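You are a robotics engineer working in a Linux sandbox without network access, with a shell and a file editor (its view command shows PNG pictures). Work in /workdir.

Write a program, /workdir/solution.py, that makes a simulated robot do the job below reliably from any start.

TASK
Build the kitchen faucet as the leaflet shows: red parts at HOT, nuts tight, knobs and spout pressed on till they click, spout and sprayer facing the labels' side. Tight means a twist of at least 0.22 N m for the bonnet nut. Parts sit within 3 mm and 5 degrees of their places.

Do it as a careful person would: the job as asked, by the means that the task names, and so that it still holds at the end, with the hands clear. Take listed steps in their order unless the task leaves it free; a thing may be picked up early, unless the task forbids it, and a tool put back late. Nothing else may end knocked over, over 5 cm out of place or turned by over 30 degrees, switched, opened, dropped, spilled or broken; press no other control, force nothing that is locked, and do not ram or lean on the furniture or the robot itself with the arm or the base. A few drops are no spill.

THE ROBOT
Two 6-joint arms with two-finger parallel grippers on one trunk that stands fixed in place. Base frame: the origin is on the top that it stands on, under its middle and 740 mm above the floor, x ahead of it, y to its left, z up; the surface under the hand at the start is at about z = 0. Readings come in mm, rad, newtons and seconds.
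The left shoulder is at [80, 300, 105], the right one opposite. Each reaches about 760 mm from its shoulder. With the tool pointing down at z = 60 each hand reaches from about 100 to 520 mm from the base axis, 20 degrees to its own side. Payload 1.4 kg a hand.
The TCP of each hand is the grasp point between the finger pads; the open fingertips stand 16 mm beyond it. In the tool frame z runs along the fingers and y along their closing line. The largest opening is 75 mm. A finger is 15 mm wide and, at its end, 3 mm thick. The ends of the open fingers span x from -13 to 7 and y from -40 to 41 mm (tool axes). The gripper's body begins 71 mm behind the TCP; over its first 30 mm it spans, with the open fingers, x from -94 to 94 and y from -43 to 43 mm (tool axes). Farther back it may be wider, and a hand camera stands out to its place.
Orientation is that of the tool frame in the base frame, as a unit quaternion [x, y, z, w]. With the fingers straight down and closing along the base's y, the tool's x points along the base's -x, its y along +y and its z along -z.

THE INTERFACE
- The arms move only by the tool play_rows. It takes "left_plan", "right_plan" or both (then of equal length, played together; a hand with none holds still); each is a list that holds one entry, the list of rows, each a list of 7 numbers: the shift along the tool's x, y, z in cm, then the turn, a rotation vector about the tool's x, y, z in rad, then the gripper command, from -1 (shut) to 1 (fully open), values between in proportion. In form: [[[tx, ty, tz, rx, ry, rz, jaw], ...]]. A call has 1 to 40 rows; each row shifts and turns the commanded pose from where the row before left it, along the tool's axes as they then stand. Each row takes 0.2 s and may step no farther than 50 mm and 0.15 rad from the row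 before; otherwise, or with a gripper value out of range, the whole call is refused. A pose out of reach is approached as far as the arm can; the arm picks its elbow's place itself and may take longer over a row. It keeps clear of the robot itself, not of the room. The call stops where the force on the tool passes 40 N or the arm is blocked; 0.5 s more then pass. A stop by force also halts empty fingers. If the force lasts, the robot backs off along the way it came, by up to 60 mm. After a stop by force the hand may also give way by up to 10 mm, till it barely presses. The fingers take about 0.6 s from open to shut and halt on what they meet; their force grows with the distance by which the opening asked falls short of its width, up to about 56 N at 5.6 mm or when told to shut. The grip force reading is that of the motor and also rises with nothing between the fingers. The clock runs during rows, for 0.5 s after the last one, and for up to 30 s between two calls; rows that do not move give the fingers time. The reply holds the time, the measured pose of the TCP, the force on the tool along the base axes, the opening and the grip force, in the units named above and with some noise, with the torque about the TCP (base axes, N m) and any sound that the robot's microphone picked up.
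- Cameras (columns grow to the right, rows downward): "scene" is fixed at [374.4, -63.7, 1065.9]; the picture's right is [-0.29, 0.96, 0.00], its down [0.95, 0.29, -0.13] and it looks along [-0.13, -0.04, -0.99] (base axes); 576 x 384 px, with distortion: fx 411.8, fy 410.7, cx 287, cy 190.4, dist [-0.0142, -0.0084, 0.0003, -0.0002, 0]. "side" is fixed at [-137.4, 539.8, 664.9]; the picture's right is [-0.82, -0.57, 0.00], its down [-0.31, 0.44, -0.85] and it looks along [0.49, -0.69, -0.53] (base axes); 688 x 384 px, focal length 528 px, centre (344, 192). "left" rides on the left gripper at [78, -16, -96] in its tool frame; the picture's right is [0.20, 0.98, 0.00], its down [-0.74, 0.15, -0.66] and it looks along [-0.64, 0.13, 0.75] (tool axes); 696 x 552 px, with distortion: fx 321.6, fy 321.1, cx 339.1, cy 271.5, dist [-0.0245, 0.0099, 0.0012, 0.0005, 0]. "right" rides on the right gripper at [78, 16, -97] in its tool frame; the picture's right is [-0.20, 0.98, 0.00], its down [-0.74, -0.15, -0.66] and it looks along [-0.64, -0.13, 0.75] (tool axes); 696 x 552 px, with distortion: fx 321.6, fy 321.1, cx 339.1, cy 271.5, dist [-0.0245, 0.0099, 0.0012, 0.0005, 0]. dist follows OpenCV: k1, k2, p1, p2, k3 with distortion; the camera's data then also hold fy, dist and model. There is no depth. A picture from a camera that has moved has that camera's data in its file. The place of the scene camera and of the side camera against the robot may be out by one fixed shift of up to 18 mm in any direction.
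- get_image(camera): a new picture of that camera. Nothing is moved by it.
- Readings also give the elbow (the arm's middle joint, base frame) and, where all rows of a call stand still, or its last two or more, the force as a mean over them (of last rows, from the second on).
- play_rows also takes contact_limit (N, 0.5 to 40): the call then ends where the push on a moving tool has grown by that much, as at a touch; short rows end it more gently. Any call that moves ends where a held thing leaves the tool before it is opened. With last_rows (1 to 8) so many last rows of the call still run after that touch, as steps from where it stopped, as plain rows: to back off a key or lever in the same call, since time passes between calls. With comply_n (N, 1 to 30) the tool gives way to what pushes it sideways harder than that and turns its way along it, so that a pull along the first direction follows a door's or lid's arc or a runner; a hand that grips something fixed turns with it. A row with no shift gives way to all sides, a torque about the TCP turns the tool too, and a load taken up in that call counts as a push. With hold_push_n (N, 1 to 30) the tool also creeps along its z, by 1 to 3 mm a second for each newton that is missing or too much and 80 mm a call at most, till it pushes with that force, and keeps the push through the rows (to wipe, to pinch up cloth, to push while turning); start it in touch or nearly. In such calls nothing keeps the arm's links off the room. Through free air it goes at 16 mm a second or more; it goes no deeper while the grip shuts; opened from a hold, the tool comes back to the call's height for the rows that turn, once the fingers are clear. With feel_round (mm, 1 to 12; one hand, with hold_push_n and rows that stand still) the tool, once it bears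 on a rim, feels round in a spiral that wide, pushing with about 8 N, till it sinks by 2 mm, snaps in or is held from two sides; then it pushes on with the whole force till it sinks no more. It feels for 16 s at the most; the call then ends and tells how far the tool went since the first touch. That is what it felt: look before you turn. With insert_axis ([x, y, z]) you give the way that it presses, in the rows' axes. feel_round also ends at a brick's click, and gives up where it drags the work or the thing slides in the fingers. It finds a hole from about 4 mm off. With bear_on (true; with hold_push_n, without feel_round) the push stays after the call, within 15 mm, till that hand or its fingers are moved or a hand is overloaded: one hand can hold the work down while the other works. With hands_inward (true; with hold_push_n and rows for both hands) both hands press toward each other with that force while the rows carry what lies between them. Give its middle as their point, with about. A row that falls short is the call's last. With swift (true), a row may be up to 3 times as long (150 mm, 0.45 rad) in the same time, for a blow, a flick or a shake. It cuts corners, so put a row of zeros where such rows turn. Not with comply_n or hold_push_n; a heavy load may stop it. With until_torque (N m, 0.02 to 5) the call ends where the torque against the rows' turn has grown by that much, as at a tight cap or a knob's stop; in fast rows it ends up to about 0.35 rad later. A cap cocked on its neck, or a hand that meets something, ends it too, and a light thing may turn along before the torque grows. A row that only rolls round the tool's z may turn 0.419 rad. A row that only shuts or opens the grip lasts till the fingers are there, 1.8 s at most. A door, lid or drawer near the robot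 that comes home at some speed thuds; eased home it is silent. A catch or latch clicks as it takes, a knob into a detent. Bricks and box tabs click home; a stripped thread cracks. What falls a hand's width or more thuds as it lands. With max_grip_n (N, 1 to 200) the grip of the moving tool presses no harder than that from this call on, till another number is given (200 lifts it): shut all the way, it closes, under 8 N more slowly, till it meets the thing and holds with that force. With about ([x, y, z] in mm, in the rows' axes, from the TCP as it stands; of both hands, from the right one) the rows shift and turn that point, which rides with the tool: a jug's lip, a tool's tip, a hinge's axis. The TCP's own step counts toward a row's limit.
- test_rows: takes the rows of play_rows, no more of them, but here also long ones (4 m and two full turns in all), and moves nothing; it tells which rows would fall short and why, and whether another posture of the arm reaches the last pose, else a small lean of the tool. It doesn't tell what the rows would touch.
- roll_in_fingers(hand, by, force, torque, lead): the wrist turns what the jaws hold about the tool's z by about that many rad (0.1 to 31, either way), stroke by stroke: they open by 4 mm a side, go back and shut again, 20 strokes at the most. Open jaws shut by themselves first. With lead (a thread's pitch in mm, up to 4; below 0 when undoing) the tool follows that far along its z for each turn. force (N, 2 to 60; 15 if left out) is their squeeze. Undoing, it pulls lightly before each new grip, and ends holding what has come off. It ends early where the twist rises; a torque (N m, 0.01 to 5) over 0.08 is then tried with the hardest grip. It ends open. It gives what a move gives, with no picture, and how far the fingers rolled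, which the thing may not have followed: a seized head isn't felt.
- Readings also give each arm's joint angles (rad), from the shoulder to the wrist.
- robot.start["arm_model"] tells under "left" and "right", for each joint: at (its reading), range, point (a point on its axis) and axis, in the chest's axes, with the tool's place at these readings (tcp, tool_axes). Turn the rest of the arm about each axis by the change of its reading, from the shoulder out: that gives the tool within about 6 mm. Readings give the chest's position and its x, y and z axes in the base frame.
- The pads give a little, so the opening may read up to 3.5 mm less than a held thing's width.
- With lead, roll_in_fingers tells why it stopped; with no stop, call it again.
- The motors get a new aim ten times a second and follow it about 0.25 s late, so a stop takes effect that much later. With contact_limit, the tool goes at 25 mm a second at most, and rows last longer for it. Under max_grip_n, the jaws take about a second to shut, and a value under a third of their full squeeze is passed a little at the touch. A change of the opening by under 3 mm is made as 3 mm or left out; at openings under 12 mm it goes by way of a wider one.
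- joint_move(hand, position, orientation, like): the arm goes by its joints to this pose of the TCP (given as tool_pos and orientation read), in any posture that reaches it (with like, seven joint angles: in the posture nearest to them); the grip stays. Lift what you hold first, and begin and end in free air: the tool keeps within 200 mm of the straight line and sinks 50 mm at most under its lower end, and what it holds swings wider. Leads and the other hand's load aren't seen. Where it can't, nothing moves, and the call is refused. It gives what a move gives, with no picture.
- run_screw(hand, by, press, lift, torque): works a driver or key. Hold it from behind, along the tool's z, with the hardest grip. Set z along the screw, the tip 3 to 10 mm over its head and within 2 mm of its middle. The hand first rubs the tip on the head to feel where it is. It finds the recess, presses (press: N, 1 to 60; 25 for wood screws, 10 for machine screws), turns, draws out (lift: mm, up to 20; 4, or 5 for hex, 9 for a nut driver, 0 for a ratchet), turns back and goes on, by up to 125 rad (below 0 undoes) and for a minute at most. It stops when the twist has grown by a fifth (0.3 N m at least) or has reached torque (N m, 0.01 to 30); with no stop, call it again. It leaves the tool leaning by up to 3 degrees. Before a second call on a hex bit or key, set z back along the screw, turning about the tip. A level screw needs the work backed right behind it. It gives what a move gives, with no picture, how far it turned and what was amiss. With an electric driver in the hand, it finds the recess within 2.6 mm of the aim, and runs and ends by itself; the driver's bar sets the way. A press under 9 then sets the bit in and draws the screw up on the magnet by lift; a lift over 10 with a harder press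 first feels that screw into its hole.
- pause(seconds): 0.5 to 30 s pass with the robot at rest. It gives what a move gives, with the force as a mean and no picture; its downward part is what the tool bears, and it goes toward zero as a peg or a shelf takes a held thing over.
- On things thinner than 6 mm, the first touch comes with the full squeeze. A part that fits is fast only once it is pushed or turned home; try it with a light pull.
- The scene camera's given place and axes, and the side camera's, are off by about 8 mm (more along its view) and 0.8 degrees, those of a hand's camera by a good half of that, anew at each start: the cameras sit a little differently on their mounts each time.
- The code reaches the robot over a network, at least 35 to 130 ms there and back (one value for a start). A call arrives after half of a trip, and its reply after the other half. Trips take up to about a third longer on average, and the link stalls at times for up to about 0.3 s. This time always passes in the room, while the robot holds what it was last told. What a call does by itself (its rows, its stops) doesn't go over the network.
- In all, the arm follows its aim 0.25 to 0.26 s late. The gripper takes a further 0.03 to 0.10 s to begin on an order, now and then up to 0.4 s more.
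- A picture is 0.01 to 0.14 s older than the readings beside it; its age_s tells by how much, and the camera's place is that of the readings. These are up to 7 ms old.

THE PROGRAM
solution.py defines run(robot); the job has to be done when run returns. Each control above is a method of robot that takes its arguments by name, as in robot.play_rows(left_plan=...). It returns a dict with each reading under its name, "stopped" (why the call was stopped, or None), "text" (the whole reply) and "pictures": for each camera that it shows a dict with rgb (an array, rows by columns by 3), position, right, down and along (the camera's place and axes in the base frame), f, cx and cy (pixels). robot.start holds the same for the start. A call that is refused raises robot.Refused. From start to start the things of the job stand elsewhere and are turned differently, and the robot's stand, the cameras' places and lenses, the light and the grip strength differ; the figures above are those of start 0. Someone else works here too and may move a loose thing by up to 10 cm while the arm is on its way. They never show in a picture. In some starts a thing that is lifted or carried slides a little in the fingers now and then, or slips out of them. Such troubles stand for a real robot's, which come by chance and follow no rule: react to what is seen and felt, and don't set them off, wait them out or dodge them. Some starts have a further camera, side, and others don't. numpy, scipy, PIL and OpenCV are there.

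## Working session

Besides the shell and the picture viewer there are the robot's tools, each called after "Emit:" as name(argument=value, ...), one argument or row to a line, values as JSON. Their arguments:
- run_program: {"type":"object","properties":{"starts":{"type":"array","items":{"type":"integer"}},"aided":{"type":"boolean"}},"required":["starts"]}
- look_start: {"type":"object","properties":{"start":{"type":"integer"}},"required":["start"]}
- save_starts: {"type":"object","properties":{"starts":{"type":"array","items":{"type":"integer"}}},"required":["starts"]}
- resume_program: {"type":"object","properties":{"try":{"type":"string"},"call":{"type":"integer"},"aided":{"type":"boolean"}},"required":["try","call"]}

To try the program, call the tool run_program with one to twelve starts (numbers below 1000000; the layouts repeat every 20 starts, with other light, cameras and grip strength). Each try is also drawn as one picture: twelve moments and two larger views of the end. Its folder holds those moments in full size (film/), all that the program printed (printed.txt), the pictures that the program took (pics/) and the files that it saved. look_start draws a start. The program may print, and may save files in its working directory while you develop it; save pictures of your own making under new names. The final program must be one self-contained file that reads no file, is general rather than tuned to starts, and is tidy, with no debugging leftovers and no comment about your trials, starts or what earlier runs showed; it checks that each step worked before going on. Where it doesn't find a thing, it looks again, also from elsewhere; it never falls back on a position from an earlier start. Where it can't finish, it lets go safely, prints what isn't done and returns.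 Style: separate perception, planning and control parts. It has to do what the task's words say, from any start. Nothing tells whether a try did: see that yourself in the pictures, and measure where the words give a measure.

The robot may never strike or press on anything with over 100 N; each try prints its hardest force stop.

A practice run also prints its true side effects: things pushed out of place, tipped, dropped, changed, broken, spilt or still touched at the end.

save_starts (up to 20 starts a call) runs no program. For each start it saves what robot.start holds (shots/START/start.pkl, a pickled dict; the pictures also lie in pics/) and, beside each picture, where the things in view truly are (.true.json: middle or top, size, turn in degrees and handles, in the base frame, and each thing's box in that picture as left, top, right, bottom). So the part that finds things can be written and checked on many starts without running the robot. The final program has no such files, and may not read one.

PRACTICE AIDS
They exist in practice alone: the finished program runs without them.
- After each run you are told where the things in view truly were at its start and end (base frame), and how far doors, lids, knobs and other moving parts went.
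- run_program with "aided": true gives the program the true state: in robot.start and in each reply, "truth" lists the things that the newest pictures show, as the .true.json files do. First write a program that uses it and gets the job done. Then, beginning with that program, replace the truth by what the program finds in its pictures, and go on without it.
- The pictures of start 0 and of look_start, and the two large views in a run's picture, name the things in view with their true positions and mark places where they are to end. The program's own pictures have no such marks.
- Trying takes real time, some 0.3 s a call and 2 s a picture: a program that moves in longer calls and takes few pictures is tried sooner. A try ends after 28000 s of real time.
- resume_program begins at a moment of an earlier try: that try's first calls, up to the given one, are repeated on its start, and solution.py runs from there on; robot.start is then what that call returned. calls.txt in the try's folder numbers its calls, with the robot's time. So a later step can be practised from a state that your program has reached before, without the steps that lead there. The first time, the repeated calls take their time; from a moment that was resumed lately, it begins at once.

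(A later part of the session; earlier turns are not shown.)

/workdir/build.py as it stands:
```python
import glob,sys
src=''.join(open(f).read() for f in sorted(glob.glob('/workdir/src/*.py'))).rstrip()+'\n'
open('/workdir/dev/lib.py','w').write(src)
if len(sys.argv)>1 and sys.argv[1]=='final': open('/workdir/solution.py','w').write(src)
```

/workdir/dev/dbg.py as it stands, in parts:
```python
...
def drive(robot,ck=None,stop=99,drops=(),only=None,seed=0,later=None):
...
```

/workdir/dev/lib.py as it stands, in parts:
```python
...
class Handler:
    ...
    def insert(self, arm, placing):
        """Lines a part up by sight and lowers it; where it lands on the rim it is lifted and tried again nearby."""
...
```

```bash
cd /workdir && cat src/45_parts.py src/50_plan.py
```

```text
# ======================================================================================
# Planning: what the leaflet asks of each part, and how it can be held
# ======================================================================================

YAWS = np.arange(0, 360, 15) * DEG
PITCHES = np.array([-15, 0, 10, 20, 30, 38, 46]) * DEG
BOTH_WAYS = np.array([0.0, np.pi])
PRESS = 32.0
ALL_TURNS = np.array([spin(z=yaw) for yaw in YAWS])
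LEANS = np.array([spin(y=angle * DEG) for angle in (0, -9, 9)])

Grip = namedtuple("Grip", "tool aside cost fitting wider", defaults=(0.0, 0.0))


class Grips:
    """Ways to hold a part, each with a cost for either hand, and a further one for fitting the part while held so."""

    def __init__(self, grips):
        self.each, self.tools = grips, np.reshape([grip.tool for grip in grips], (-1, 4, 4))
        self.approaches = np.reshape([grip.tool @ shift(y=grip.aside) for grip in grips], (-1, 4, 4))
        self.costs, self.fitting = (dict(zip(HANDS, np.reshape([np.broadcast_to(grip[k], 2) for grip in grips], (-1, 2)).T))
                                    for k in (2, 3))


def lean_cost(pitch):
    """A load or a push straight down bends the wrist least when the tool leans by 10 degrees."""
    return 0.35 * ((pitch - 10 * DEG) / (25 * DEG)) ** 2


def level_grips(place, depth, yaws=YAWS, aside=0.0, cost=0.0, pitches=PITCHES):
    """Grips that close level, and reach by a depth past a place on a part. The open jaws come down a little aside."""
    found = []
    for pitch in pitches:
        rise = max(0.0, depth * (np.cos(pitch) - 1) + FINGER_TIP[0] * abs(np.sin(pitch)))
        found += [Grip(pose(place + rise * UP, aim(yaw, pitch)) @ shift(z=depth - FINGER_TIP[2]), aside, cost + lean_cost(pitch))
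                  for yaw in yaws]
    return found


def varied(grips, yaws, pitches):
    """The grips, each turned by so many degrees about the part's axis, and about the line between the fingertips."""
    changes = [(spin(z=yaw), pose(FINGER_TIP) @ spin(y=pitch) @ pose(-FINGER_TIP)) for yaw, pitch in lattice([yaws, pitches]) * DEG]
    return [grip._replace(tool=about_part @ grip.tool @ about_tips) for grip in grips for about_part, about_tips in changes]


def plate_grips():
    return [grip for y in np.arange(-75, 76, 25) for aside, height in ((0, 14), (-7.5, 19), (7.5, 19))
            for grip in level_grips(np.array([0, y, height]), 9, BOTH_WAYS + np.pi / 2, aside, (y / 60) ** 2 + abs(aside) / 8)]


def cartridge_grips():
    """The hand's camera tells a cartridge's yaw best when the lugs stick out to both sides."""
    return [grip for yaw in YAWS for grip in level_grips(42 * UP, 9, [yaw], cost=np.sin(yaw) ** 2)]


def leaning_grips(place, axis, depth, cost):
    """Grips across a round bar that lies in the x-z plane, with the tool leaning out of that plane."""
    found = []
    for pitch, yaw in lattice([np.arange(10, 55, 10) * DEG, [yaw for yaw in YAWS[::2] if abs(np.sin(yaw)) > 0.1]]):
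        z = aim(yaw, pitch)[:, 2]
        across = np.cross(z, axis)
        for y in (unit(across), -unit(across)) if np.linalg.norm(across) > 0.4 else ():
            tool = pose(place, np.c_[np.cross(y, z), y, z]) @ shift(z=depth - FINGER_TIP[2])
            found.append(Grip(tool, 0.0, cost + lean_cost(pitch)))
    return found


def grips_all_round(bar, depths, steepest, step):
    """Grips across the z axis of a frame on a part, from all sides, and up to so many degrees from along that axis."""
    pitches = np.arange(-steepest, steepest + 1, step) * DEG
    return [Grip(bar @ grip.tool, 0.0, 0.5 + 0.2 * (max(depths) - depth))
            for depth in depths for grip in level_grips(np.zeros(3), depth, pitches=pitches)]


def clean_grips(shape, width, grips, up=UP):
    """Those of the grips that touch the shape with the pads alone, and that the open jaws can come down to."""
    tools, fine = np.reshape([grip.tool for grip in grips], (-1, 4, 4)), True
    for hand in HANDS:
        for gap, height, least in ((2, 0, -0.3), (22, 0, 5), (22, 15, 5), (22, 30, 5)):
            centres, radii = gripper_balls(hand, width + gap)
            fine = fine & ((shape.distance(carry(pose(height * up) @ tools, centres), 40) - radii).min(1) > least)
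    return [grip for grip, keep in zip(grips, fine) if keep]


def unseen(shape, width, tool):
    """For each hand, the share of a held shape's lower end that its camera can't see."""
    shares = []
    for hand in HANDS:
        camera, (centres, radii) = tool @ CAMERA_MOUNT[hand], gripper_balls(hand, width)
        eye = camera[:3, 3]
        points = lattice([(0, 0), (0,), (0, 15, 30, 45)]) + np.repeat([[-14], [14]], 4, 0) * unit(np.cross(UP, eye))
        local, rays = carry(inverse(camera), points), carry(inverse(tool), np.linspace(points, eye, 60)[:45])
        behind = (np.linalg.norm(rays[:, :, None] - centres, axis=3) < radii + 2).any((0, 2))
        outside = np.any(np.abs(local[:, :2]) > local[:, 2:] * [1.0, 0.8], 1)
        shares.append(np.mean(behind | outside | shape.hides(points, eye, 0.5)))
    return np.array(shares)


def spout_grips():
    """A camera right above the arc shows little else, which makes the spout hard to fit."""
    def blinded(tool):
        return SPOUT.distance(np.array([tool @ CAMERA_MOUNT[hand] for hand in HANDS])[:, :3, 3], 40) < 32

    found = []
    for angle in np.arange(15, 100, 15) * DEG:
        place, axis = arc_point(angle), np.array([-np.sin(angle), 0, np.cos(angle)])
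        found += level_grips(place, 14, BOTH_WAYS, cost=0.4 * angle) + leaning_grips(place, axis, 14, 0.4 * angle + 0.3)
    return [grip._replace(cost=grip.cost + 2 * unseen(SPOUT, 18, grip.tool), fitting=1.5 * blinded(grip.tool))
            for grip in clean_grips(SPOUT, 18, found)]


def sprayer_grips():
    on_head = leaning_grips(carry(SPRAYER_HEAD, -15 * UP), SPRAYER_HEAD[:3, 2], 9, 1.5)
    return level_grips(95 * UP, 12, BOTH_WAYS) + clean_grips(SPRAYER, 32, on_head)


Falls = namedtuple("Falls", "rests bars depths steepest step")
Bar = namedtuple("Bar", "frame wider", defaults=(0.0,))


def round_falls(height, depths, top):
    """A round part may land any way up; it is held at a height, or as far from its top."""
    return Falls(ANY_WAY_UP, [Bar(shift(z=height)), Bar(shift(z=top - height) @ spin(x=np.pi))], depths, 90, 6)


CARTRIDGE_FALLS = Falls([ON_SIDE], [Bar(shift(z=43)), Bar(shift(z=10), wider=7.6)], (3, 6), 132, 6)
SPRAYER_FALLS = Falls(FLAT, [Bar(shift(z=46)), Bar(SPRAYER_HEAD @ shift(z=-23) @ spin(x=np.pi), wider=3.0)], (6, 10), 132, 6)
SPOUT_FALLS = Falls(FLAT, [Bar(shift(z=70)), Bar(shift(z=95)),
                           *[Bar(pose(arc_point(angle)) @ spin(y=-angle)) for angle in np.arange(0, 2.2, 0.5)]], (6, 12), 130, 10)


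class Part(Thing):
    """A loose thing with a seat on the body. The fit is close from entry mm above the seat; a skirt reaches lower."""
    SIZE_DOUBT = 0.01

    def __init__(self, name, shape, symmetry, seat, entry, width, newtons, grips, falls, stands=True, skirt=0.0):
        super().__init__(name, shape, symmetry)
        self.seat, self.entry, self.width, self.weight, self.stands = seat, entry, width, newtons, stands
        self.grips, self.falls, self.clear = Grips(grips), falls, entry + skirt + 8
        self.rests, self.most_tilt = (falls.rests, np.pi) if falls else ((), 50 * DEG)
        self.leans = LEANS if falls and stands else LEANS[:1]
        self.finer_grips = Grips(varied(grips, (-5, 0, 5) if falls and stands else (0,), (-5, 0, 5)))
        self.opening, self.parting = min(width + 22, FULL_GAP), width + 10
        self.rise = 20.0 if stands else self.clear
        self.turns = ALL_TURNS[::round(symmetry / YAWS[1]) or 1]

    def alike(self, frames, rest):
        """The poses, and all that rest in the same way but for a turn about the part's axis."""
        return (frames[:, None] @ (ALL_TURNS if rest == ON_SIDE else self.turns)).reshape(-1, 4, 4)

    def grips_at(self, frame):
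        """The usual grips while the part is upright; else those on its bars that come from above."""
        if upright(frame) or not self.falls:
            return self.grips
        up, found = frame[2, :3], []
        for bar, wider in self.falls.bars:
            grips = [grip for grip in grips_all_round(bar, *self.falls[2:])
                     if up @ grip.tool[:3, 2] < -np.cos(55 * DEG) and abs(up @ grip.tool[:3, 1]) < 0.5]
            found += [grip._replace(fitting=np.inf if wider else self.fitting(grip.tool), wider=wider)
                      for grip in clean_grips(self.shape, round(self.width + wider), grips, up)]
        return Grips(found)

    def fitting(self, tool):
        """How hard the part is to fit in a grip: the tool should be steep, and its camera see the part's lower end.
        Held from the side, a flat part may swing in the fingers unnoticed, and a keyed one may be turned out of reach."""
        lean = np.arccos(np.clip(-tool[2, 2], -1, 1))
        if lean > 80 * DEG:
            return np.inf
        if not self.stands:
            return lean_cost(lean) + 3 * unseen(self.shape, round(self.width), tool)
        awkward = lean > 50 * DEG and (self.symmetry > 0 or self.shape.box[1][2] < self.width / 2)
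        return lean_cost(lean) + 2 * (tool[2, 0] > 0.35) + 6 * awkward


class Kit:
    """All the things of the job, with the parts in the leaflet's order."""
    NUT_TRAVEL, NUT_LEAD, SNAP_TRAVEL = 5.7, 1.8 / (2 * np.pi), 2.0

    def __init__(self):
        self.body, self.holder = Thing("body", BODY), Thing("holder", HOLDER, np.pi)
        self.plate = Part("deck plate", PLATE, np.pi, shift(z=44.7), 11.0, 53.5, 1.3, plate_grips(), None, skirt=22.3)
        self.cartridges = [Part(f"{colour} cartridge", cartridge(colour), np.pi, shift(y=y, z=52.7), 25.3, 11.5, 0.3,
                                cartridge_grips(), CARTRIDGE_FALLS) for colour, y in VALVE_Y.items()]
        self.nuts = [Part("bonnet nut", NUT, 0, shift(y=y, z=76.5), 20.5, 33.6, 0.6, level_grips(7 * UP, 4),
                          round_falls(7, [4], 11.5), skirt=9.0) for y in VALVE_Y.values()]
        self.knobs = [Part(f"{colour} knob", knob(colour), 0, shift(y=y, z=90.0), 16.0, 45.6, 0.5, level_grips(18 * UP, 10),
                           round_falls(18, [10], 35.5)) for colour, y in VALVE_Y.items()]
        self.ring = Part("spout ring", RING, 0, shift(z=70.0), 8.0, 42.2, 0.3, level_grips(7.5 * UP, 4.5),
                         round_falls(7.5, [4.5], 14.6))
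        self.spout = Part("spout", SPOUT, 2 * np.pi, shift(z=55.5), 22.5, 18.2, 1.5, spout_grips(), SPOUT_FALLS, stands=False)
        self.sprayer = Part("side sprayer", SPRAYER, 2 * np.pi, shift(y=GUIDE_Y, z=29.6), 28.4, 29.0, 1.0,
                            sprayer_grips(), SPRAYER_FALLS, stands=False)
        self.keyed, self.swivelling = [*self.cartridges, self.sprayer], [self.spout, self.sprayer]
        self.parts = [self.plate, *self.cartridges, *self.nuts, *self.knobs, self.ring, self.spout, self.sprayer]


# ======================================================================================
# Planning: free space, ways through it, and the choice of a hand and a grip
# ======================================================================================

def overview(hand, swing, yaw=35 * DEG, roll=110 * DEG):
    """A posture well above everything, with the camera looking down; the angles count toward the robot's middle."""
    inward = -SIDE[hand]
    return np.array([inward * swing, -10 * DEG, 85 * DEG, 85 * DEG, np.pi / 2 - inward * yaw, inward * roll])


def parked(hand):
    return overview(hand, -105 * DEG)


def survey_postures(hand, number):
    """Where a hand looks from in a survey; every other survey looks from elsewhere. It ends parked."""
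    outward, inward = ((30,), (40, 5, -30, -65)) if hand == "left" else ((-30, 10, 50), (30, -5, -40, -75))
    yaw, roll, offset = ((35, 110, 0), (45, 75, -17))[number % 2]
    return [overview(hand, (swing + offset) * DEG, sign * yaw * DEG, sign * roll * DEG)
            for sign, swings in ((-1, outward), (1, inward)) for swing in swings] + [parked(hand)]


def raised(hand, joints, heights):
    """Postures with the tool straight above where it is, leaning outward no more than the arm demands."""
    tool, axis = tool_pose(hand, joints), np.array([np.sin(joints[0]), -np.cos(joints[0]), 0])
    leans = [turn(axis * lean) @ tool[:3, :3] for lean in np.arange(0, 80, 3) * DEG]
    options = joints_for(hand, np.array([[pose(tool[:3, 3] + height * UP, lean) for lean in leans] for height in heights]))
    merits = np.minimum(joint_room(options), 0.05) - 0.001 * np.arange(len(leans))
    return [row[merit.argmax()] for row, merit in zip(options, merits) if merit.max() > -0.04] or [joints]


def hubs(joints):
    """Postures high over the table, at the swing and roll of the given one."""
    return [np.r_[joints[0], np.array(middle) * DEG, joints[5]] for middle in ((8, 85, 60, 90), (-10, 85, 80, 90))]


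class Space:
    """What stands in the way of one arm, as things are now and with the other arm parked."""
    FAR = 40.0

    def __init__(self, world, hand, without=()):
        self.world, self.hand = world, hand
        self.obstacles = [(KEEP_OUT, np.eye(4))] + [(thing.shape, inverse(world.frame(thing))) for thing in world.things
                                                    if thing.parent not in HANDS and thing not in without]
        self.other_arm = cKDTree(arm_balls(OTHER[hand], parked(OTHER[hand]), FULL_GAP)[0][:len(LINK_PLACES)])

    def rooms(self, joints, gap, load=None):
        """For each of many postures the room to each known obstacle, and to the clutter as it may be and likely is."""
        postures = Posture(self.hand, joints)
        centres, radii = self.world.balls(postures, gap)
        if load:
            centres = np.concatenate([centres, carry(self.world.tool(postures) @ self.world.seat(load), load.points)], 1)
            radii = np.r_[radii, np.full(len(load.points), 2.0)]
        distances = [shape.distance(carry(inward, centres), self.FAR + radii.max()) for shape, inward in self.obstacles]
        distances += [centres[..., 2], self.other_arm.query(centres, distance_upper_bound=150)[0] - 50]
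        shoulder, elbow = np.moveaxis(links(self.hand, joints)[0][:, :2, None], 1, 0)
        share = np.clip(np.sum((centres - shoulder) * (elbow - shoulder), -1, keepdims=True) / UPPER_ARM ** 2, 0, 1)
        distances.append(np.linalg.norm(centres - shoulder - share * (elbow - shoulder), axis=-1) - 50)
        distances[-1][:, :len(LINK_PLACES)] = np.inf
        rooms = np.minimum((np.array(distances + self.world.clutter.distances(centres)) - radii).min(2), self.FAR)
        return rooms[:-2], rooms[-2], rooms[-1]

    def crowding(self, joints, gap, scale, load=None):
        """For each of many postures how near it comes to things, fading over a scale in mm; and its least room.
        Too little room to the robot itself counts less there: that has a margin, and the robot keeps clear by itself."""
        known, possible, likely = self.rooms(joints, gap, load)
        rooms = np.vstack([known, np.maximum(possible, -scale) + 2 * scale, np.maximum(likely, -2 * scale)])
        known[[0, -1]] = np.maximum(known[[0, -1]], known[[0, -1]] / 3)
        return np.sum(np.exp(-rooms / scale), 0), known.min(0), likely

    def stroke_costs(self, tools, rise, gap, push=0.0, caution=1.0):
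        """The cost of moving straight up and down over each of many poses of the tool; infinite where it can't be."""
        def costs_of(some):
            joints = self.world.readings_for(self.hand, np.array([shift(z=height) @ some for height in np.linspace(0, rise, 3)]))
            pressing = joints[0] + give(self.hand, joints[0], -push * UP, np.zeros(3))
            reserve = np.minimum(joint_room(joints).min(0), joint_room(pressing) + 0.02)
            found, fine = np.full(len(some), np.inf), reserve > -0.005
            if fine.any():
                crowding, room, _ = (part.reshape(3, -1) for part in self.crowding(joints[:, fine].reshape(-1, 6), gap, 6.0))
                risky = (reserve[fine] < 0.03) | (room.min(0) < 1.5)
                total = crowding.max(0) + caution * np.exp(-reserve[fine] / 0.07) + 6 * risky
                found[fine] = np.where(room.min(0) > -2, total, np.inf)
            return found

        centres, radii = gripper_balls(self.hand, round(gap))
        costs, likely = np.full(tools.shape[:-2], np.inf), tools[..., 2, 2] < -0.15
        for centre, radius in zip(centres[radii > 12], radii[radii > 12]):
            likely &= tools[..., 2, :3] @ centre + tools[..., 2, 3] > radius - 2
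        if likely.any():
            first, back = kinds(tools[likely].reshape(-1, 16))
            batches = np.array_split(tools[likely][first], len(first) // 500 + 1)
            costs[likely] = np.concatenate([costs_of(batch) for batch in batches])[back]
        return costs

    def hidden(self, points, tools):
        """For each of many poses of the tool, the share of some points that things hide from the hand's camera."""
        eyes = np.repeat((tools @ CAMERA_MOUNT[self.hand])[:, :3, 3], len(points), 0)
        points = np.tile(points, (len(tools), 1))
        behind = [shape.hides(carry(inward, points), carry(inward, eyes)) for shape, inward in self.obstacles[1:]]
        return np.any(behind, 0).reshape(len(tools), -1).mean(1)

    def leg(self, start, end, gap):
        """The cost and the least room of going from one posture to another by the joints."""
        ends = carry(tool_pose(self.hand, np.linspace(start, end, 5)), np.array([[0, 0, 15], [90, 0, -100], [-90, 0, -90]]))
        length = np.linalg.norm(np.diff(ends, axis=0), axis=2).sum(0).max()
        crowding, room, likely = self.crowding(np.linspace(start, end, int(length / 20) + 3), gap, 9.0,
                                               self.world.held_by(self.hand))
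        least = min(room[1:-1].min(), likely[1:-1].min() + 15)
        return 40 + length * (1 + 25 * crowding.mean()) + 600 * np.exp(-least / 3), least

    def way_out(self, load):
        """The sideways shift over the table after which a held thing can be lifted without catching anywhere."""
        shifts = np.vstack([np.zeros(3), ring_of(10, 0, 5.3)[0], ring_of(20, 0, 10.5)[0]])
        stages = [(0.5, 0), (1, 0), (1, 10), (1, 20), (1, 35)]
        tools = np.array([[pose(share * way + height * UP) for way in shifts] for share, height in stages])
        joints = self.world.readings_for(self.hand, tools @ self.world.frame(self.hand))
        rooms = self.rooms(np.nan_to_num(joints).reshape(-1, 6), self.world.gaps[self.hand], load)[0]
        costs = np.exp(-rooms / 3).sum(0).reshape(len(stages), -1).sum(0) + 0.03 * np.linalg.norm(shifts, axis=1)
        return shifts[np.argmin(costs + 100 * (joint_room(joints[:-1]).min(0) < 0))]

    def route(self, goal, gap):
        """A way to a posture, as pairs of a posture and the least room on the way to it."""
        start, heights = self.world.joints(self.hand), (30, 65, 110, 170, 240)
        nodes = [start, goal] + [node for end in (start, goal) for node in raised(self.hand, end, heights) + hubs(end)]
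        places = tool_pose(self.hand, np.array(nodes))[:, :3, 3]
        costs, rooms = 40 + 2 * np.linalg.norm(places[:, None] - places, axis=2), {}
        while True:
            before, way = dijkstra(costs, indices=0, return_predecessors=True)[1], [1]
            while way[0]:
                way.insert(0, before[way[0]])
            legs = list(zip(way, way[1:]))
            if all(leg in rooms for leg in legs):
                return [(nodes[b], rooms[a, b]) for a, b in legs]
            for a, b in legs:
                if (a, b) not in rooms:
                    costs[a, b], rooms[a, b] = self.leg(nodes[a], nodes[b], gap)


Choice = namedtuple("Choice", "cost hand grip goal", defaults=(np.inf, None, None, None))
Goals = namedtuple("Goals", "parent frames costs", defaults=(0.0,))


def cheapest(choices):
    return min(choices, key=lambda choice: choice.cost, default=Choice())


class Planner:
    """Chooses hands, grips and places."""

    def __init__(self, world):
        self.world, self.tried, self.shunned = world, None, []

    def shun(self):
        """Notes that the grip tried last has led to a mishap."""
        self.shunned, self.tried = self.shunned + [self.tried] * (self.tried is not None), None

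    def taking_costs(self, hand, part, grips, frames, rise, push=0.0):
        """The cost of each grip on a part at one or many poses. Grips like one that failed cost more."""
        tools = frames[..., None, :, :] @ grips.approaches
        costs = grips.costs[hand] + Space(self.world, hand, [part]).stroke_costs(tools, rise, part.opening, push)
        for number, tool in enumerate(tool for which, thing, tool in self.shunned if (which, thing) == (hand, part)):
            costs += (1 + number) * np.exp(-np.sum(((tools - tool) * [1, 1, 1, 0.02]) ** 2, (-2, -1)) / 0.3)
        return costs + 0.1 * np.linalg.norm((tools - self.world.frame(hand))[..., :3, :3], axis=(-2, -1)) ** 0.5

    def placing_costs(self, hand, part, tools, goals):
        """For each of the tool's poses on a part the cost of reaching each goal, in each lean that is allowed there."""
        leans = LEANS[:1] if goals.parent else part.leans
        tools = (self.world.frame(goals.parent) @ goals.frames)[:, None] @ tools[:, None, None] @ leans
        costs = Space(self.world, hand, [part]).stroke_costs(tools, part.clear, part.parting, caution=1 if part.stands else 4)
        return costs + np.reshape(goals.costs, (-1, 1)) + 1.5 * (np.arange(len(leans)) > 0)

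    def carrying_costs(self, hand, part, grips, frames, goals):
        """The cost of each grip for taking a part from one or many poses to the handiest of the goals."""
        costs = self.taking_costs(hand, part, grips, frames, part.rise) + (grips.fitting[hand] if goals.parent else 0.0)
        least, placing = np.min(np.atleast_2d(costs), 0), np.full(costs.shape[-1], np.inf)
        best = np.argsort(least)[:min(np.isfinite(least).sum(), 250)]
        if len(best):
            first, back = kinds(grips.tools[best].reshape(-1, 16) if part.symmetry else grips.tools[best, 2])
            placing[best] = self.placing_costs(hand, part, grips.tools[best[first]], goals).min((1, 2))[back]
        return costs + placing

    def carrying(self, part, goals):
        """The best way to take a part from where it is to one of the goals; in a tight spot, from a finer choice."""
        frame, choices = self.world.frame(part), []
        for grips in [part.grips_at(frame)] + [part.finer_grips] * bool(upright(frame)):
            for hand in HANDS if grips.each and cheapest(choices).cost > 7 else ():
                tools = shift(z=30) @ frame @ grips.approaches
                hidden = Space(self.world, hand, [part]).hidden(carry(frame, part.points[:8]), tools)
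                costs = self.carrying_costs(hand, part, grips, frame, goals) + 2 * hidden ** 2
                choices.append(Choice(costs.min(), hand, grips.each[costs.argmin()]))
        return cheapest(choices)

    def pressing(self, part):
        """The best way to hold a seated part for pressing it home: upright and near its axis."""
        grips, frame = part.grips, self.world.frame(part)
        extra = np.sum((grips.tools[:, :2, 3] / 12) ** 2, 1) + lean_cost(np.arccos(-grips.tools[:, 2, 2]))
        return cheapest(Choice(cost, hand, grip) for hand in HANDS
                        for cost, grip in zip(self.taking_costs(hand, part, grips, frame, 12.0, PRESS) + extra, grips.each))

    def turning(self, part, frame, angle):
        """The best way to turn a seated part by as much of an angle as one stroke can; the goal is that much."""
        angles, choices = np.linspace(0, angle, int(np.ceil(abs(angle) / YAWS[1] - 0.01)) + 1), []
        for hand in HANDS:
            costs = self.taking_costs(hand, part, part.grips, frame @ np.array([spin(z=yaw) for yaw in angles]), 8.0)
            totals = np.maximum.accumulate(costs, 0)[1:] + 0.8 * angle / angles[1:, None]
            step, grip = np.unravel_index(totals.argmin(), totals.shape)
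            choices.append(Choice(totals[step, grip], hand, part.grips.each[grip], angles[step + 1]))
        return cheapest(choices)

    def viewing(self, place, distance, eyes):
        """The best way to look at a place from nearby, and from elsewhere than some eyes; the goal is the tool's pose."""
        ways, choices = lattice([YAWS, np.arange(0, 70, 10) * DEG, [0.0, 50.0, 110.0]]), []
        tools = np.array([pose(place, aim(yaw, pitch)) @ shift(z=-distance - more) for yaw, pitch, more in ways])
        for hand in HANDS:
            costs = Space(self.world, hand).stroke_costs(tools, 0.0, FULL_GAP) + lean_cost(ways[:, 1]) + ways[:, 2] / 40
            for eye in eyes:
                costs += 3 * np.exp(-np.sum(((tools @ CAMERA_MOUNT[hand])[:, :3, 3] - eye) ** 2, 1) / 100 ** 2)
            choices.append(Choice(costs.min(), hand, None, tools[costs.argmin()]))
        return cheapest(choices)

    def table_spots(self, part, rest, near):
        """Free poses of a part on the table in one of its rests, by preference near a place."""
        yaws = np.arange(0, part.period(rest) or DEG, 45 * DEG)
        places = lattice([np.arange(120.0, 460, 20), np.arange(-300.0, 301, 20), yaws])
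        frames = pose_array(places * [1, 1, 0], about_axis(2, places[:, 2])) @ resting(part.shape, rest)
        points = carry(frames, part.points[:30])
        rooms = [shape.distance(carry(inward, points), 70) for shape, inward in Space(self.world, HANDS[0], [part]).obstacles]
        rooms = np.min(rooms + self.world.clutter.distances(points), (0, 2))
        merits = np.where(rooms > 15, rooms - 0.15 * np.linalg.norm(places[:, :2] - near, axis=1), -np.inf)
        return frames[spread_out(places, merits, [45, 45, 0.5], 4 + 4 * len(yaws))]

    def stopovers(self, part, goals):
        """Places on the table where a part can be taken anew, each with the cost of going on to one of the goals.
        A fallen part may also be laid down again, at worst just as it lies."""
        frames, costs, rests = [np.zeros((0, 4, 4))], [np.zeros(0)], {UPRIGHT: 0.0} if part.stands else {}
        if not upright(self.world.frame(part)):
            rests |= {rest_of(self.world.frame(part)): 6.0} | {rest: 0.0 for rest in part.rests if rest != UPSIDE_DOWN}
        for rest, extra in rests.items():
            if len(spots := self.table_spots(part, rest, (240, 0))):
                grips = part.grips_at(spots[0])
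                each = [self.carrying_costs(hand, part, grips, spots, goals) for hand in HANDS]
                onward = extra + np.min(each, (0, 2), initial=np.inf)
                frames.append(part.alike(spots[np.isfinite(onward)], rest))
                costs.append(np.repeat(onward[np.isfinite(onward)], len(part.alike(spots[:1], rest))))
        return Goals(None, np.vstack(frames), np.concatenate(costs))

    def holder_places(self, part, holder, holes, origins):
        """Poses of a part in free holes of the holder. The holder topples unless the part's middle lies over it, or
        the part stands as it did in its own hole. Origins are the poses on the holder that parts were drawn from."""
        def overhang(frames):
            return holder.shape.distance(carry(frames, part.shape.middle[None])[:, 0] * [1, 1, 0] + UP, 60)

        frames = inverse(self.world.frame(holder)) @ np.vstack([hole @ ALL_TURNS for hole in holes])
        allowed = np.full(len(frames), 10.0)
        for owner, origin in origins.items():
            same = np.linalg.norm((frames - origin)[:, :2, 3], axis=1) < 25
            allowed[same] = max(overhang(origin[None])[0] + 2, 10) if owner is part else -np.inf
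        points = carry(self.world.frame(holder) @ frames, part.points)
        rooms = [shape.distance(carry(inward, points)) for shape, inward in Space(self.world, HANDS[0], [part, holder]).obstacles]
        fine = (overhang(frames) < allowed) & (np.min(rooms, (0, 2)) > 8)
        return Goals(holder, frames, np.where(fine, 0.1 * np.maximum(overhang(frames), 0), np.inf))

    def resting_places(self, part):
        """Places on the table that are handy for a held part. It had best stand firm; at worst it leans as it is held."""
        frame, rests = self.world.frame(part), (UPRIGHT, *part.rests)
        groups = [part.alike(self.table_spots(part, rest, frame[:2, 3]), rest) for rest in rests]
        as_held = self.table_spots(part, rest_of(frame), frame[:2, 3])
        groups += [as_held, shift(z=12) @ as_held]
        costs = np.repeat([4.0 * ((rest == UPRIGHT) != part.stands) for rest in rests] + [15, 25], [len(group) for group in groups])
        return Goals(None, np.vstack(groups), costs + np.linalg.norm((np.vstack(groups) - frame)[:, :3], axis=(1, 2)) / 200)
```

```bash
cd /workdir && python3 build.py && cat runs/053_start908/printed.txt | head -20; cat > solution.py <<'E'
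import sys; sys.path.insert(0,'/workdir/dev')
from dbg import *
def run(robot):
    drive(robot,'/workdir/runs/055_start908/ck08.pkl',later=600)
E
sed -n 600,625p runs/053_start908/calls.txt | tr '\n' ';'; cat src/60_arm.py
```

```text
spout ring: stopped in row 4 (right hand): the held thing left the tool; the commanded pose is now the measured one
spout: the spout is not where it was
spout: how the spout lies is not clear
spout: how the spout lies is not clear
spout: how the spout lies is not clear
spout: how the spout lies is not clear
spout: how the spout lies is not clear
spout: how the spout lies is not clear
spout: how the spout lies is not clear
spout: how the spout lies is not clear
spout: how the spout lies is not clear
Not done: spout, side sprayer
600 1110.0 s get_image;601 1117.9 s play_rows;602 1119.2 s joint_move;603 1126.5 s play_rows;604 1126.6 s get_image;605 1134.7 s play_rows;606 1136.0 s joint_move;607 1143.6 s play_rows;608 1143.6 s get_image;609 1147.7 s play_rows;610 1148.8 s play_rows;611 1148.9 s get_image;612 1150.9 s play_rows;613 1151.0 s get_image;614 1153.0 s play_rows;615 1153.1 s get_image;616 1161.7 s play_rows;617 1162.7 s play_rows;618 1162.8 s get_image;619 1164.6 s play_rows;620 1164.7 s get_image;621 1166.5 s play_rows;622 1166.5 s get_image;623 1168.3 s play_rows;624 1168.4 s get_image;625 1170.0 s play_rows;

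# ======================================================================================
# Control: one arm
# ======================================================================================

NO_FORCE = np.zeros(3)


class Mishap(Exception):
    """A step did not go as it should."""


TROUBLES = (Mishap, ArithmeticError, LookupError, ValueError)


def between(start, end, stride):
    """Poses on the straight way to the end, a row apart."""
    change = difference(end, start)
    count = int(np.ceil(max(np.linalg.norm(change[:3]) / stride, np.linalg.norm(change[3:]) / 0.14, 1e-6)))
    return [nudged(start, change * (k + 1) / count) for k in range(count)]


class Arm:
    """Turns true poses into rows, allowing for the joints' softness and friction, and keeps the world up to date."""
    WIGGLE = np.outer([16, -13, 10, -7, 4, -2, 0], [1, 1, -1, 1, 1, 1]) * 1e-3
    DRAG = np.array([3, 6, 8, 7, 4, 3]) * 1e-3
    TOUCH = 7.0

    def __init__(self, robot, world, hand):
        self.robot, self.world, self.hand = robot, world, hand
        self.command, self.opening, self.reply = self.reading(), FULL_GAP, robot.start
        self.trim, self.borne, self.snapped, self.adrift = np.zeros(6), 0.0, False, True

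    def reading(self):
        return tool_pose(self.hand, self.world.joints(self.hand))

    def pose(self):
        return self.world.frame(self.hand)

    def gap(self):
        return self.world.gaps[self.hand]

    def holds(self, part):
        return self.opening == 0 and -6 < self.gap() - part.width < 10

    def biased(self, joints, force=NO_FORCE):
        """The angles to ask for, so that the joints rest at these, bearing the load and pressing it with a force."""
        load = self.world.held_by(self.hand)
        seat, middle = (self.world.seat(load), load.shape.middle) if load else (np.eye(4), np.zeros(3))
        return (joints + self.trim + give(self.hand, joints, self.borne * UP, carry(seat, middle))
                + give(self.hand, joints, force, seat[:3, 3]))

    def miss(self, target):
        return self.readings_for(target) - self.world.joints(self.hand)

    def readings_for(self, targets):
        joints = self.world.readings_for(self.hand, targets)
        if not np.isfinite(joints).all():
            raise Mishap("a pose is out of reach")
        return joints

    def aims(self, joints):
        """The poses to command for one or many sets of joint angles."""
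        return tool_pose(self.hand, np.clip(joints, JOINT_LOW + 0.002, JOINT_HIGH - 0.002))

    def call(self, control, **arguments):
        try:
            self.reply = control(**arguments)
        except self.robot.Refused as refusal:
            raise Mishap(f"a move was refused: {refusal}") from refusal
        self.world.read(self.reply)
        self.snapped |= "snap" in self.reply["text"]
        self.adrift = self.adrift or bool(self.reply["stopped"]) or "out of reach" in self.reply["text"]
        return self.reply["text"]

    def play(self, poses, **options):
        """Sends commanded poses as rows. Tells whether they ran to the end, and not into a limit that was asked for."""
        jaw = float(np.clip(2 * self.opening / FULL_GAP - 1, -1, 1))
        poses = [step for a, b in zip([self.command, *poses], poses) for step in between(a, b, 48.0)]
        for first in range(0, len(poses), 40):
            way = [self.command] + poses[first:first + 40]
            steps = [inverse(a) @ b for a, b in zip(way, way[1:])]
            rows = [[*map(float, step[:3, 3] / 10), *map(float, turn_vector(step[:3, :3])), jaw] for step in steps]
            text = self.call(self.robot.play_rows, **{self.hand + "_plan": [rows]}, **options)
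            self.command = way[-1]
            if "on the row's line" in text:
                passed = [p for a, b in zip(way, way[1:]) for p in between(a, b, 0.25)]
                self.command = min(passed, key=lambda p: np.linalg.norm((p - self.reading())[:3, 3]))
            elif self.reply["stopped"]:
                self.command = self.reading()
            if self.reply["stopped"]:
                if "asked" not in text:
                    raise Mishap(self.reply["stopped"])
                return False
        return True

    def anchor(self):
        """After a stop of either arm the commanded pose is known only roughly; a joint move to the spot sets it anew."""
        if self.adrift:
            here, self.adrift = self.aims(self.biased(self.world.joints(self.hand))), False
            self.call(self.robot.joint_move, hand=self.hand, position=here[:3, 3].tolist(),
                      orientation=Rotation.from_matrix(here[:3, :3]).as_quat().tolist(),
                      like=list(self.reply[self.hand + "_joint angles"]))
            self.command = here

    def follow(self, postures, strides=None):
        """Goes through postures by the joints, starting and ending each leg gently."""
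        self.trim = np.zeros(6)
        self.anchor()
        ends, poses = [joints_for(self.hand, self.command)] + [self.biased(joints) for joints in postures], []
        for start, end, stride in zip(ends, ends[1:], strides or [45.0] * len(postures)):
            fine = tool_pose(self.hand, np.linspace(start, end, 21))
            steps = np.array([difference(b, a) for a, b in zip(fine, fine[1:])])
            rows = 20 * np.max([np.linalg.norm(steps[:, :3], axis=1), 320 * np.linalg.norm(steps[:, 3:], axis=1)]) / stride
            paces = np.cumsum([0.5] + [1.0] * max(0, int(np.ceil(rows - 0.75))) + [0.25])
            poses += list(self.aims(start + np.outer(paces / paces[-1], end - start)))
        self.play(poses)
        self.adrift |= np.allclose(postures[-1], parked(self.hand))

    def trace(self, targets, force=NO_FORCE, **options):
        """Goes through true poses, a row each, leading the joints against their friction."""
        joints = self.readings_for(np.array(targets))
        moves = joints - np.vstack([self.world.joints(self.hand), joints[:-1]])
        leads = self.DRAG * np.clip(moves * min(len(joints), 5) / 0.02, -1, 1)
        return self.play(list(self.aims(self.biased(joints, force) + leads)), **options)

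    def line(self, target, stride=15.0, force=NO_FORCE, **options):
        return self.trace(between(self.pose(), target, stride), force, **options)

    def drag(self, way):
        """Slides the held thing over the table; tells whether it came. Under an edge it jams unless the wrist is led."""
        target = pose(way) @ self.pose()
        for pull in (0, 4, 6, 9, 13):
            self.line(target, 4.0, pull * unit(way))
            self.bear_down(0.0)
            if (target - self.pose())[:3, 3] @ unit(way) < 4:
                return True
        return False

    def feel_to(self, target, slack=2.5):
        """Goes straight toward a true pose until something is in the way; gives the distance that is left."""
        left, arrived = np.inf, False
        while True:
            if arrived:
                farther = self.aims(joints_for(self.hand, self.command) + 0.8 * self.miss(target))
                self.play(between(self.command, farther, 8.0), contact_limit=self.TOUCH)
            else:
                arrived = self.line(target, 8.0, contact_limit=self.TOUCH)
            before, left = left, np.linalg.norm((self.pose() - target)[:3, 3])
            if left < slack or before - left < 1:
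                return left

    def settle(self, target, tolerance=1.0):
        """Comes to rest at a true pose in free air. A fading wiggle frees the joints from their friction."""
        for number in range(3):
            self.anchor()
            if np.linalg.norm(difference(self.pose(), target) * [1, 1, 0.4, 50, 50, 50]) < tolerance:
                break
            self.play(list(self.aims(self.biased(self.readings_for(target)) + self.WIGGLE)))
            miss = self.miss(target)
            if number == 0 and np.abs(miss).max() > 0.012:
                self.adrift = True
            else:
                self.trim = np.clip(self.trim + 0.8 * miss - 0.5 * np.clip(miss, -0.004, 0.004), -0.012, 0.012)

    def bear_down(self, push):
        """Stays where it is and pushes straight down; with no push, it takes the strain off the joints."""
        self.trim = np.zeros(6)
        self.play(between(self.command, self.aims(self.biased(self.world.joints(self.hand), -push * UP)), 8.0))

    def set_opening(self, opening, force=200.0):
        self.opening = opening
        self.play([self.command], max_grip_n=force)
        if opening:
            self.anchor()

    def picture(self):
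        return self.robot.get_image(camera=self.hand)["pictures"][self.hand]

    def look(self):
        return self.world.view(self.hand, self.picture())
```

Emit:
resume_program(
  try="053_start908",
  call=600,
)

```text
start 908: the program ran to its end; ended at 1801 s after 189 calls; force stops 0; side effects: none; picture: runs/056_start908/film.png
truly, at the start (base frame, mm): deck plate middle [245.0, -21.0, 13.0], turned -124.0 degrees; red cartridge middle [419.0, 163.0, 27.0], turned 114.0 degrees; blue cartridge middle [445.0, -38.0, 27.0], turned 103.0 degrees; spout ring middle [213.0, -196.0, 8.0], turned -169.0 degrees; side sprayer middle [222.0, -293.0, 60.0], turned -175.0 degrees; bonnet nut middle [203.0, 143.0, 6.0], turned 111.0 degrees; red knob middle [232.0, 211.0, 19.0], turned 168.0 degrees; bonnet nut middle [304.0, 299.0, 6.0], turned 98.0 degrees; blue knob middle [600.0, 267.0, 19.0], turned 137.0 degrees; spout middle [440.0, -218.0, 101.0], turned -173.0 degrees; parts holder middle [393.0, -285.0, 15.0], turned -83.0 degrees; panel cover middle [345.0, 445.0, 30.0], turned -180.0 degrees; cover rest middle [345.0, 445.0, 9.0], turned -90.0 degrees; faucet leaflet middle [613.0, -15.0, 133.0], turned -89.0 degrees
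truly, at the end (base frame, mm): deck plate middle [375.0, 6.0, 58.0], turned -90.0 degrees; red cartridge middle [375.0, 107.0, 80.0], turned 87.0 degrees; blue cartridge middle [375.0, -97.0, 80.0], turned 88.0 degrees; spout ring middle [375.0, 5.0, 78.0], turned -119.0 degrees; side sprayer middle [369.0, -167.0, 89.0], turned -90.0 degrees; bonnet nut middle [375.0, -97.0, 77.0], turned 78.0 degrees; red knob middle [375.0, 107.0, 107.0], turned -118.0 degrees; bonnet nut middle [375.0, 107.0, 77.0], turned 77.0 degrees; blue knob middle [375.0, -97.0, 107.0], turned 138.0 degrees; spout middle [316.0, 7.0, 149.0], turned -92.0 degrees; panel cover middle [345.0, 445.0, 30.0], turned -180.0 degrees; cover rest middle [345.0, 445.0, 9.0], turned -90.0 degrees
DONE surveys 5 | spout: how the spout lies is not clear
```

```bash
cd /workdir; ./lg 056_start908 600 800 | cut -c1-150 | head -70
```

```text
600 STEP 8 spout
632 find spout 0.45 [288.0 -6.1 136.4] tilt 23 38s
635 find spout 0.43 [287.9 -5.9 136.8] tilt 23 36s
639 find spout 0.0 39s
643 find spout 0.0 38s
645 find spout 0.0 35s
650 find spout 0.0 36s
650 !! spout: how the spout lies is not clear
686 find spout 0.48 [287.9 -6.0 135.8] tilt 23 30s
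689 find spout 0.5 [287.9 -5.9 136.7] tilt 23 30s
693 find spout 0.41 [287.9 -5.7 137.4] tilt 23 33s
693 plan spout -> body right 2.2 4s
693 plan spout -> body right 2.2 4s
697 plan spout -> body right 2.1 5s
702 felt [-0.6 -0.1 -1.5] [-0.6 0.2 -0.0] F [0.3, 0.9, 1.8]
702 reached spout right cost 2.1 pitch 52 head -13 lean 26 [-30.5 -0.5 172.5] goal None miss [-0.6 -0.1 -1.5]
703 gap 18.5 57.3
707 drawn True holder [1.0 -0.9 0.0 0.0 -0.0 -0.5] [1.3, 3.7, 1.7]
709 pair 0.60 twins 0
712 pair 0.53 twins 0
715 pair 0.54 twins 0
720 >> row 4 (right): touch
720 felt [-0.7 0.4 2.5] [-0.2 0.2 -0.1] F [-2.2, -3.7, -5.1]
721 pair 0.51 twins 0
721 entered spout [-3.2 -0.3 -0.2] -> [-0.9 -0.4 -1.4]
721 down spout [377.6 3.0 55.5] tilt 0 is 0 pitch 29
727 left spout [0.6 -0.1 1.7 -0.3]
727 accept True spout [0.6 -0.1 1.7 -0.3]
727 STAGE face spout
727 STAGE press spout
738 felt [-0.5 -0.3 -0.0] [-0.1 0.2 0.0] F [1.4, -3.0, -0.1]
738 reached spout left cost 0.9 pitch 32 head 0 lean 30 [-2.9 0.0 136.1] goal None miss [-0.5 -0.3 -0.0]
739 gap 18.2 58.0
740 bear 6 moved [-0.7 0.1 -1.6] [0.3 0.2 -0.1] F [1.3, -0.8, 6.8] T [0.01, 0.13, 0.03]
741 bear 13 moved [-1.5 0.1 -1.5] [0.2 0.4 -0.1] F [0.8, -0.2, 10.4] T [-0.03, 0.03, 0.0]
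742 >> heard: snap
742 bear 19 moved [2.7 0.8 -2.6] [0.5 -0.0 0.2] F [2.4, 1.1, 16.4] T [-0.05, 0.17, -0.07]
750 left spout [0.3 1.0 0.4 -0.3]
750 accept True spout [0.3 1.0 0.4 -0.3]
750 STAGE face spout
750 STEP 9 side sprayer
758 felt [-0.5 -0.2 -0.5] [0.1 0.0 -0.0] F [0.3, 0.4, 0.7]
758 reached side sprayer right cost 0.5 pitch 20 head -85 lean 20 [-1.3 0.0 99.8] goal None miss [-0.5 -0.2 -0.5]
759 gap 29.0 58.1
763 drawn True holder [-0.1 0.7 0.0 0.0 -0.0 0.2] [-0.2, -0.9, -1.7]
765 pair 0.61 twins 1
769 pair 0.62 0.87 twins 1
772 pair 0.58 0.86 twins 1
774 felt [-0.3 0.4 1.4] [0.0 -0.1 0.0] F [2.5, 1.4, 3.1]
775 pair 0.60 0.92 twins 1
775 entered side sprayer [0.1 0.2 -0.3] -> [0.0 0.1 -0.3]
775 down side sprayer [378.7 -169.1 29.8] tilt 0 is 0 pitch 20
780 left side sprayer [0.3 0.8 0.8 0.3]
780 accept True side sprayer [0.3 0.8 0.8 0.3]
780 STAGE face side sprayer
780 STAGE face side sprayer
780 STEP 10 spout
780 STAGE confirm spout
784 accept True spout [0.1 0.5 0.2 -1.7]
784 accept True spout [0.0 0.0 0.0 -1.7]
784 STAGE face spout
784 STAGE press spout
784 STAGE face spout
784 STEP 11 side sprayer
784 STAGE confirm side sprayer
788 accept True side sprayer [0.1 -0.3 0.3 -0.7]
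788 accept True side sprayer [0.0 0.0 0.0 -0.7]
788 STAGE face side sprayer
788 STAGE face side sprayer
```

```bash
cd /workdir && ./lg 056_start908 630 700 -s | grep see | cut -c1-170; ./crop 3 0.42 0 0 1392 1104 056_start908 635 639 643 645 689 693
```

```text
635 see r 
639 see l 
643 see r 
645 see bod .55 0.3/0.0; kno .73 0.4/0.1
650 see l kno .71 1.6/0.2
689 see r 
693 see l 
697 see spo .75 1.0/0.2; spo .76 1.2/0.3
700 see r kno .63 0.6/0.1; kno .70 0.4/0.1; spo .74 0.2/0.1; spo .74 0.4/0.2
```

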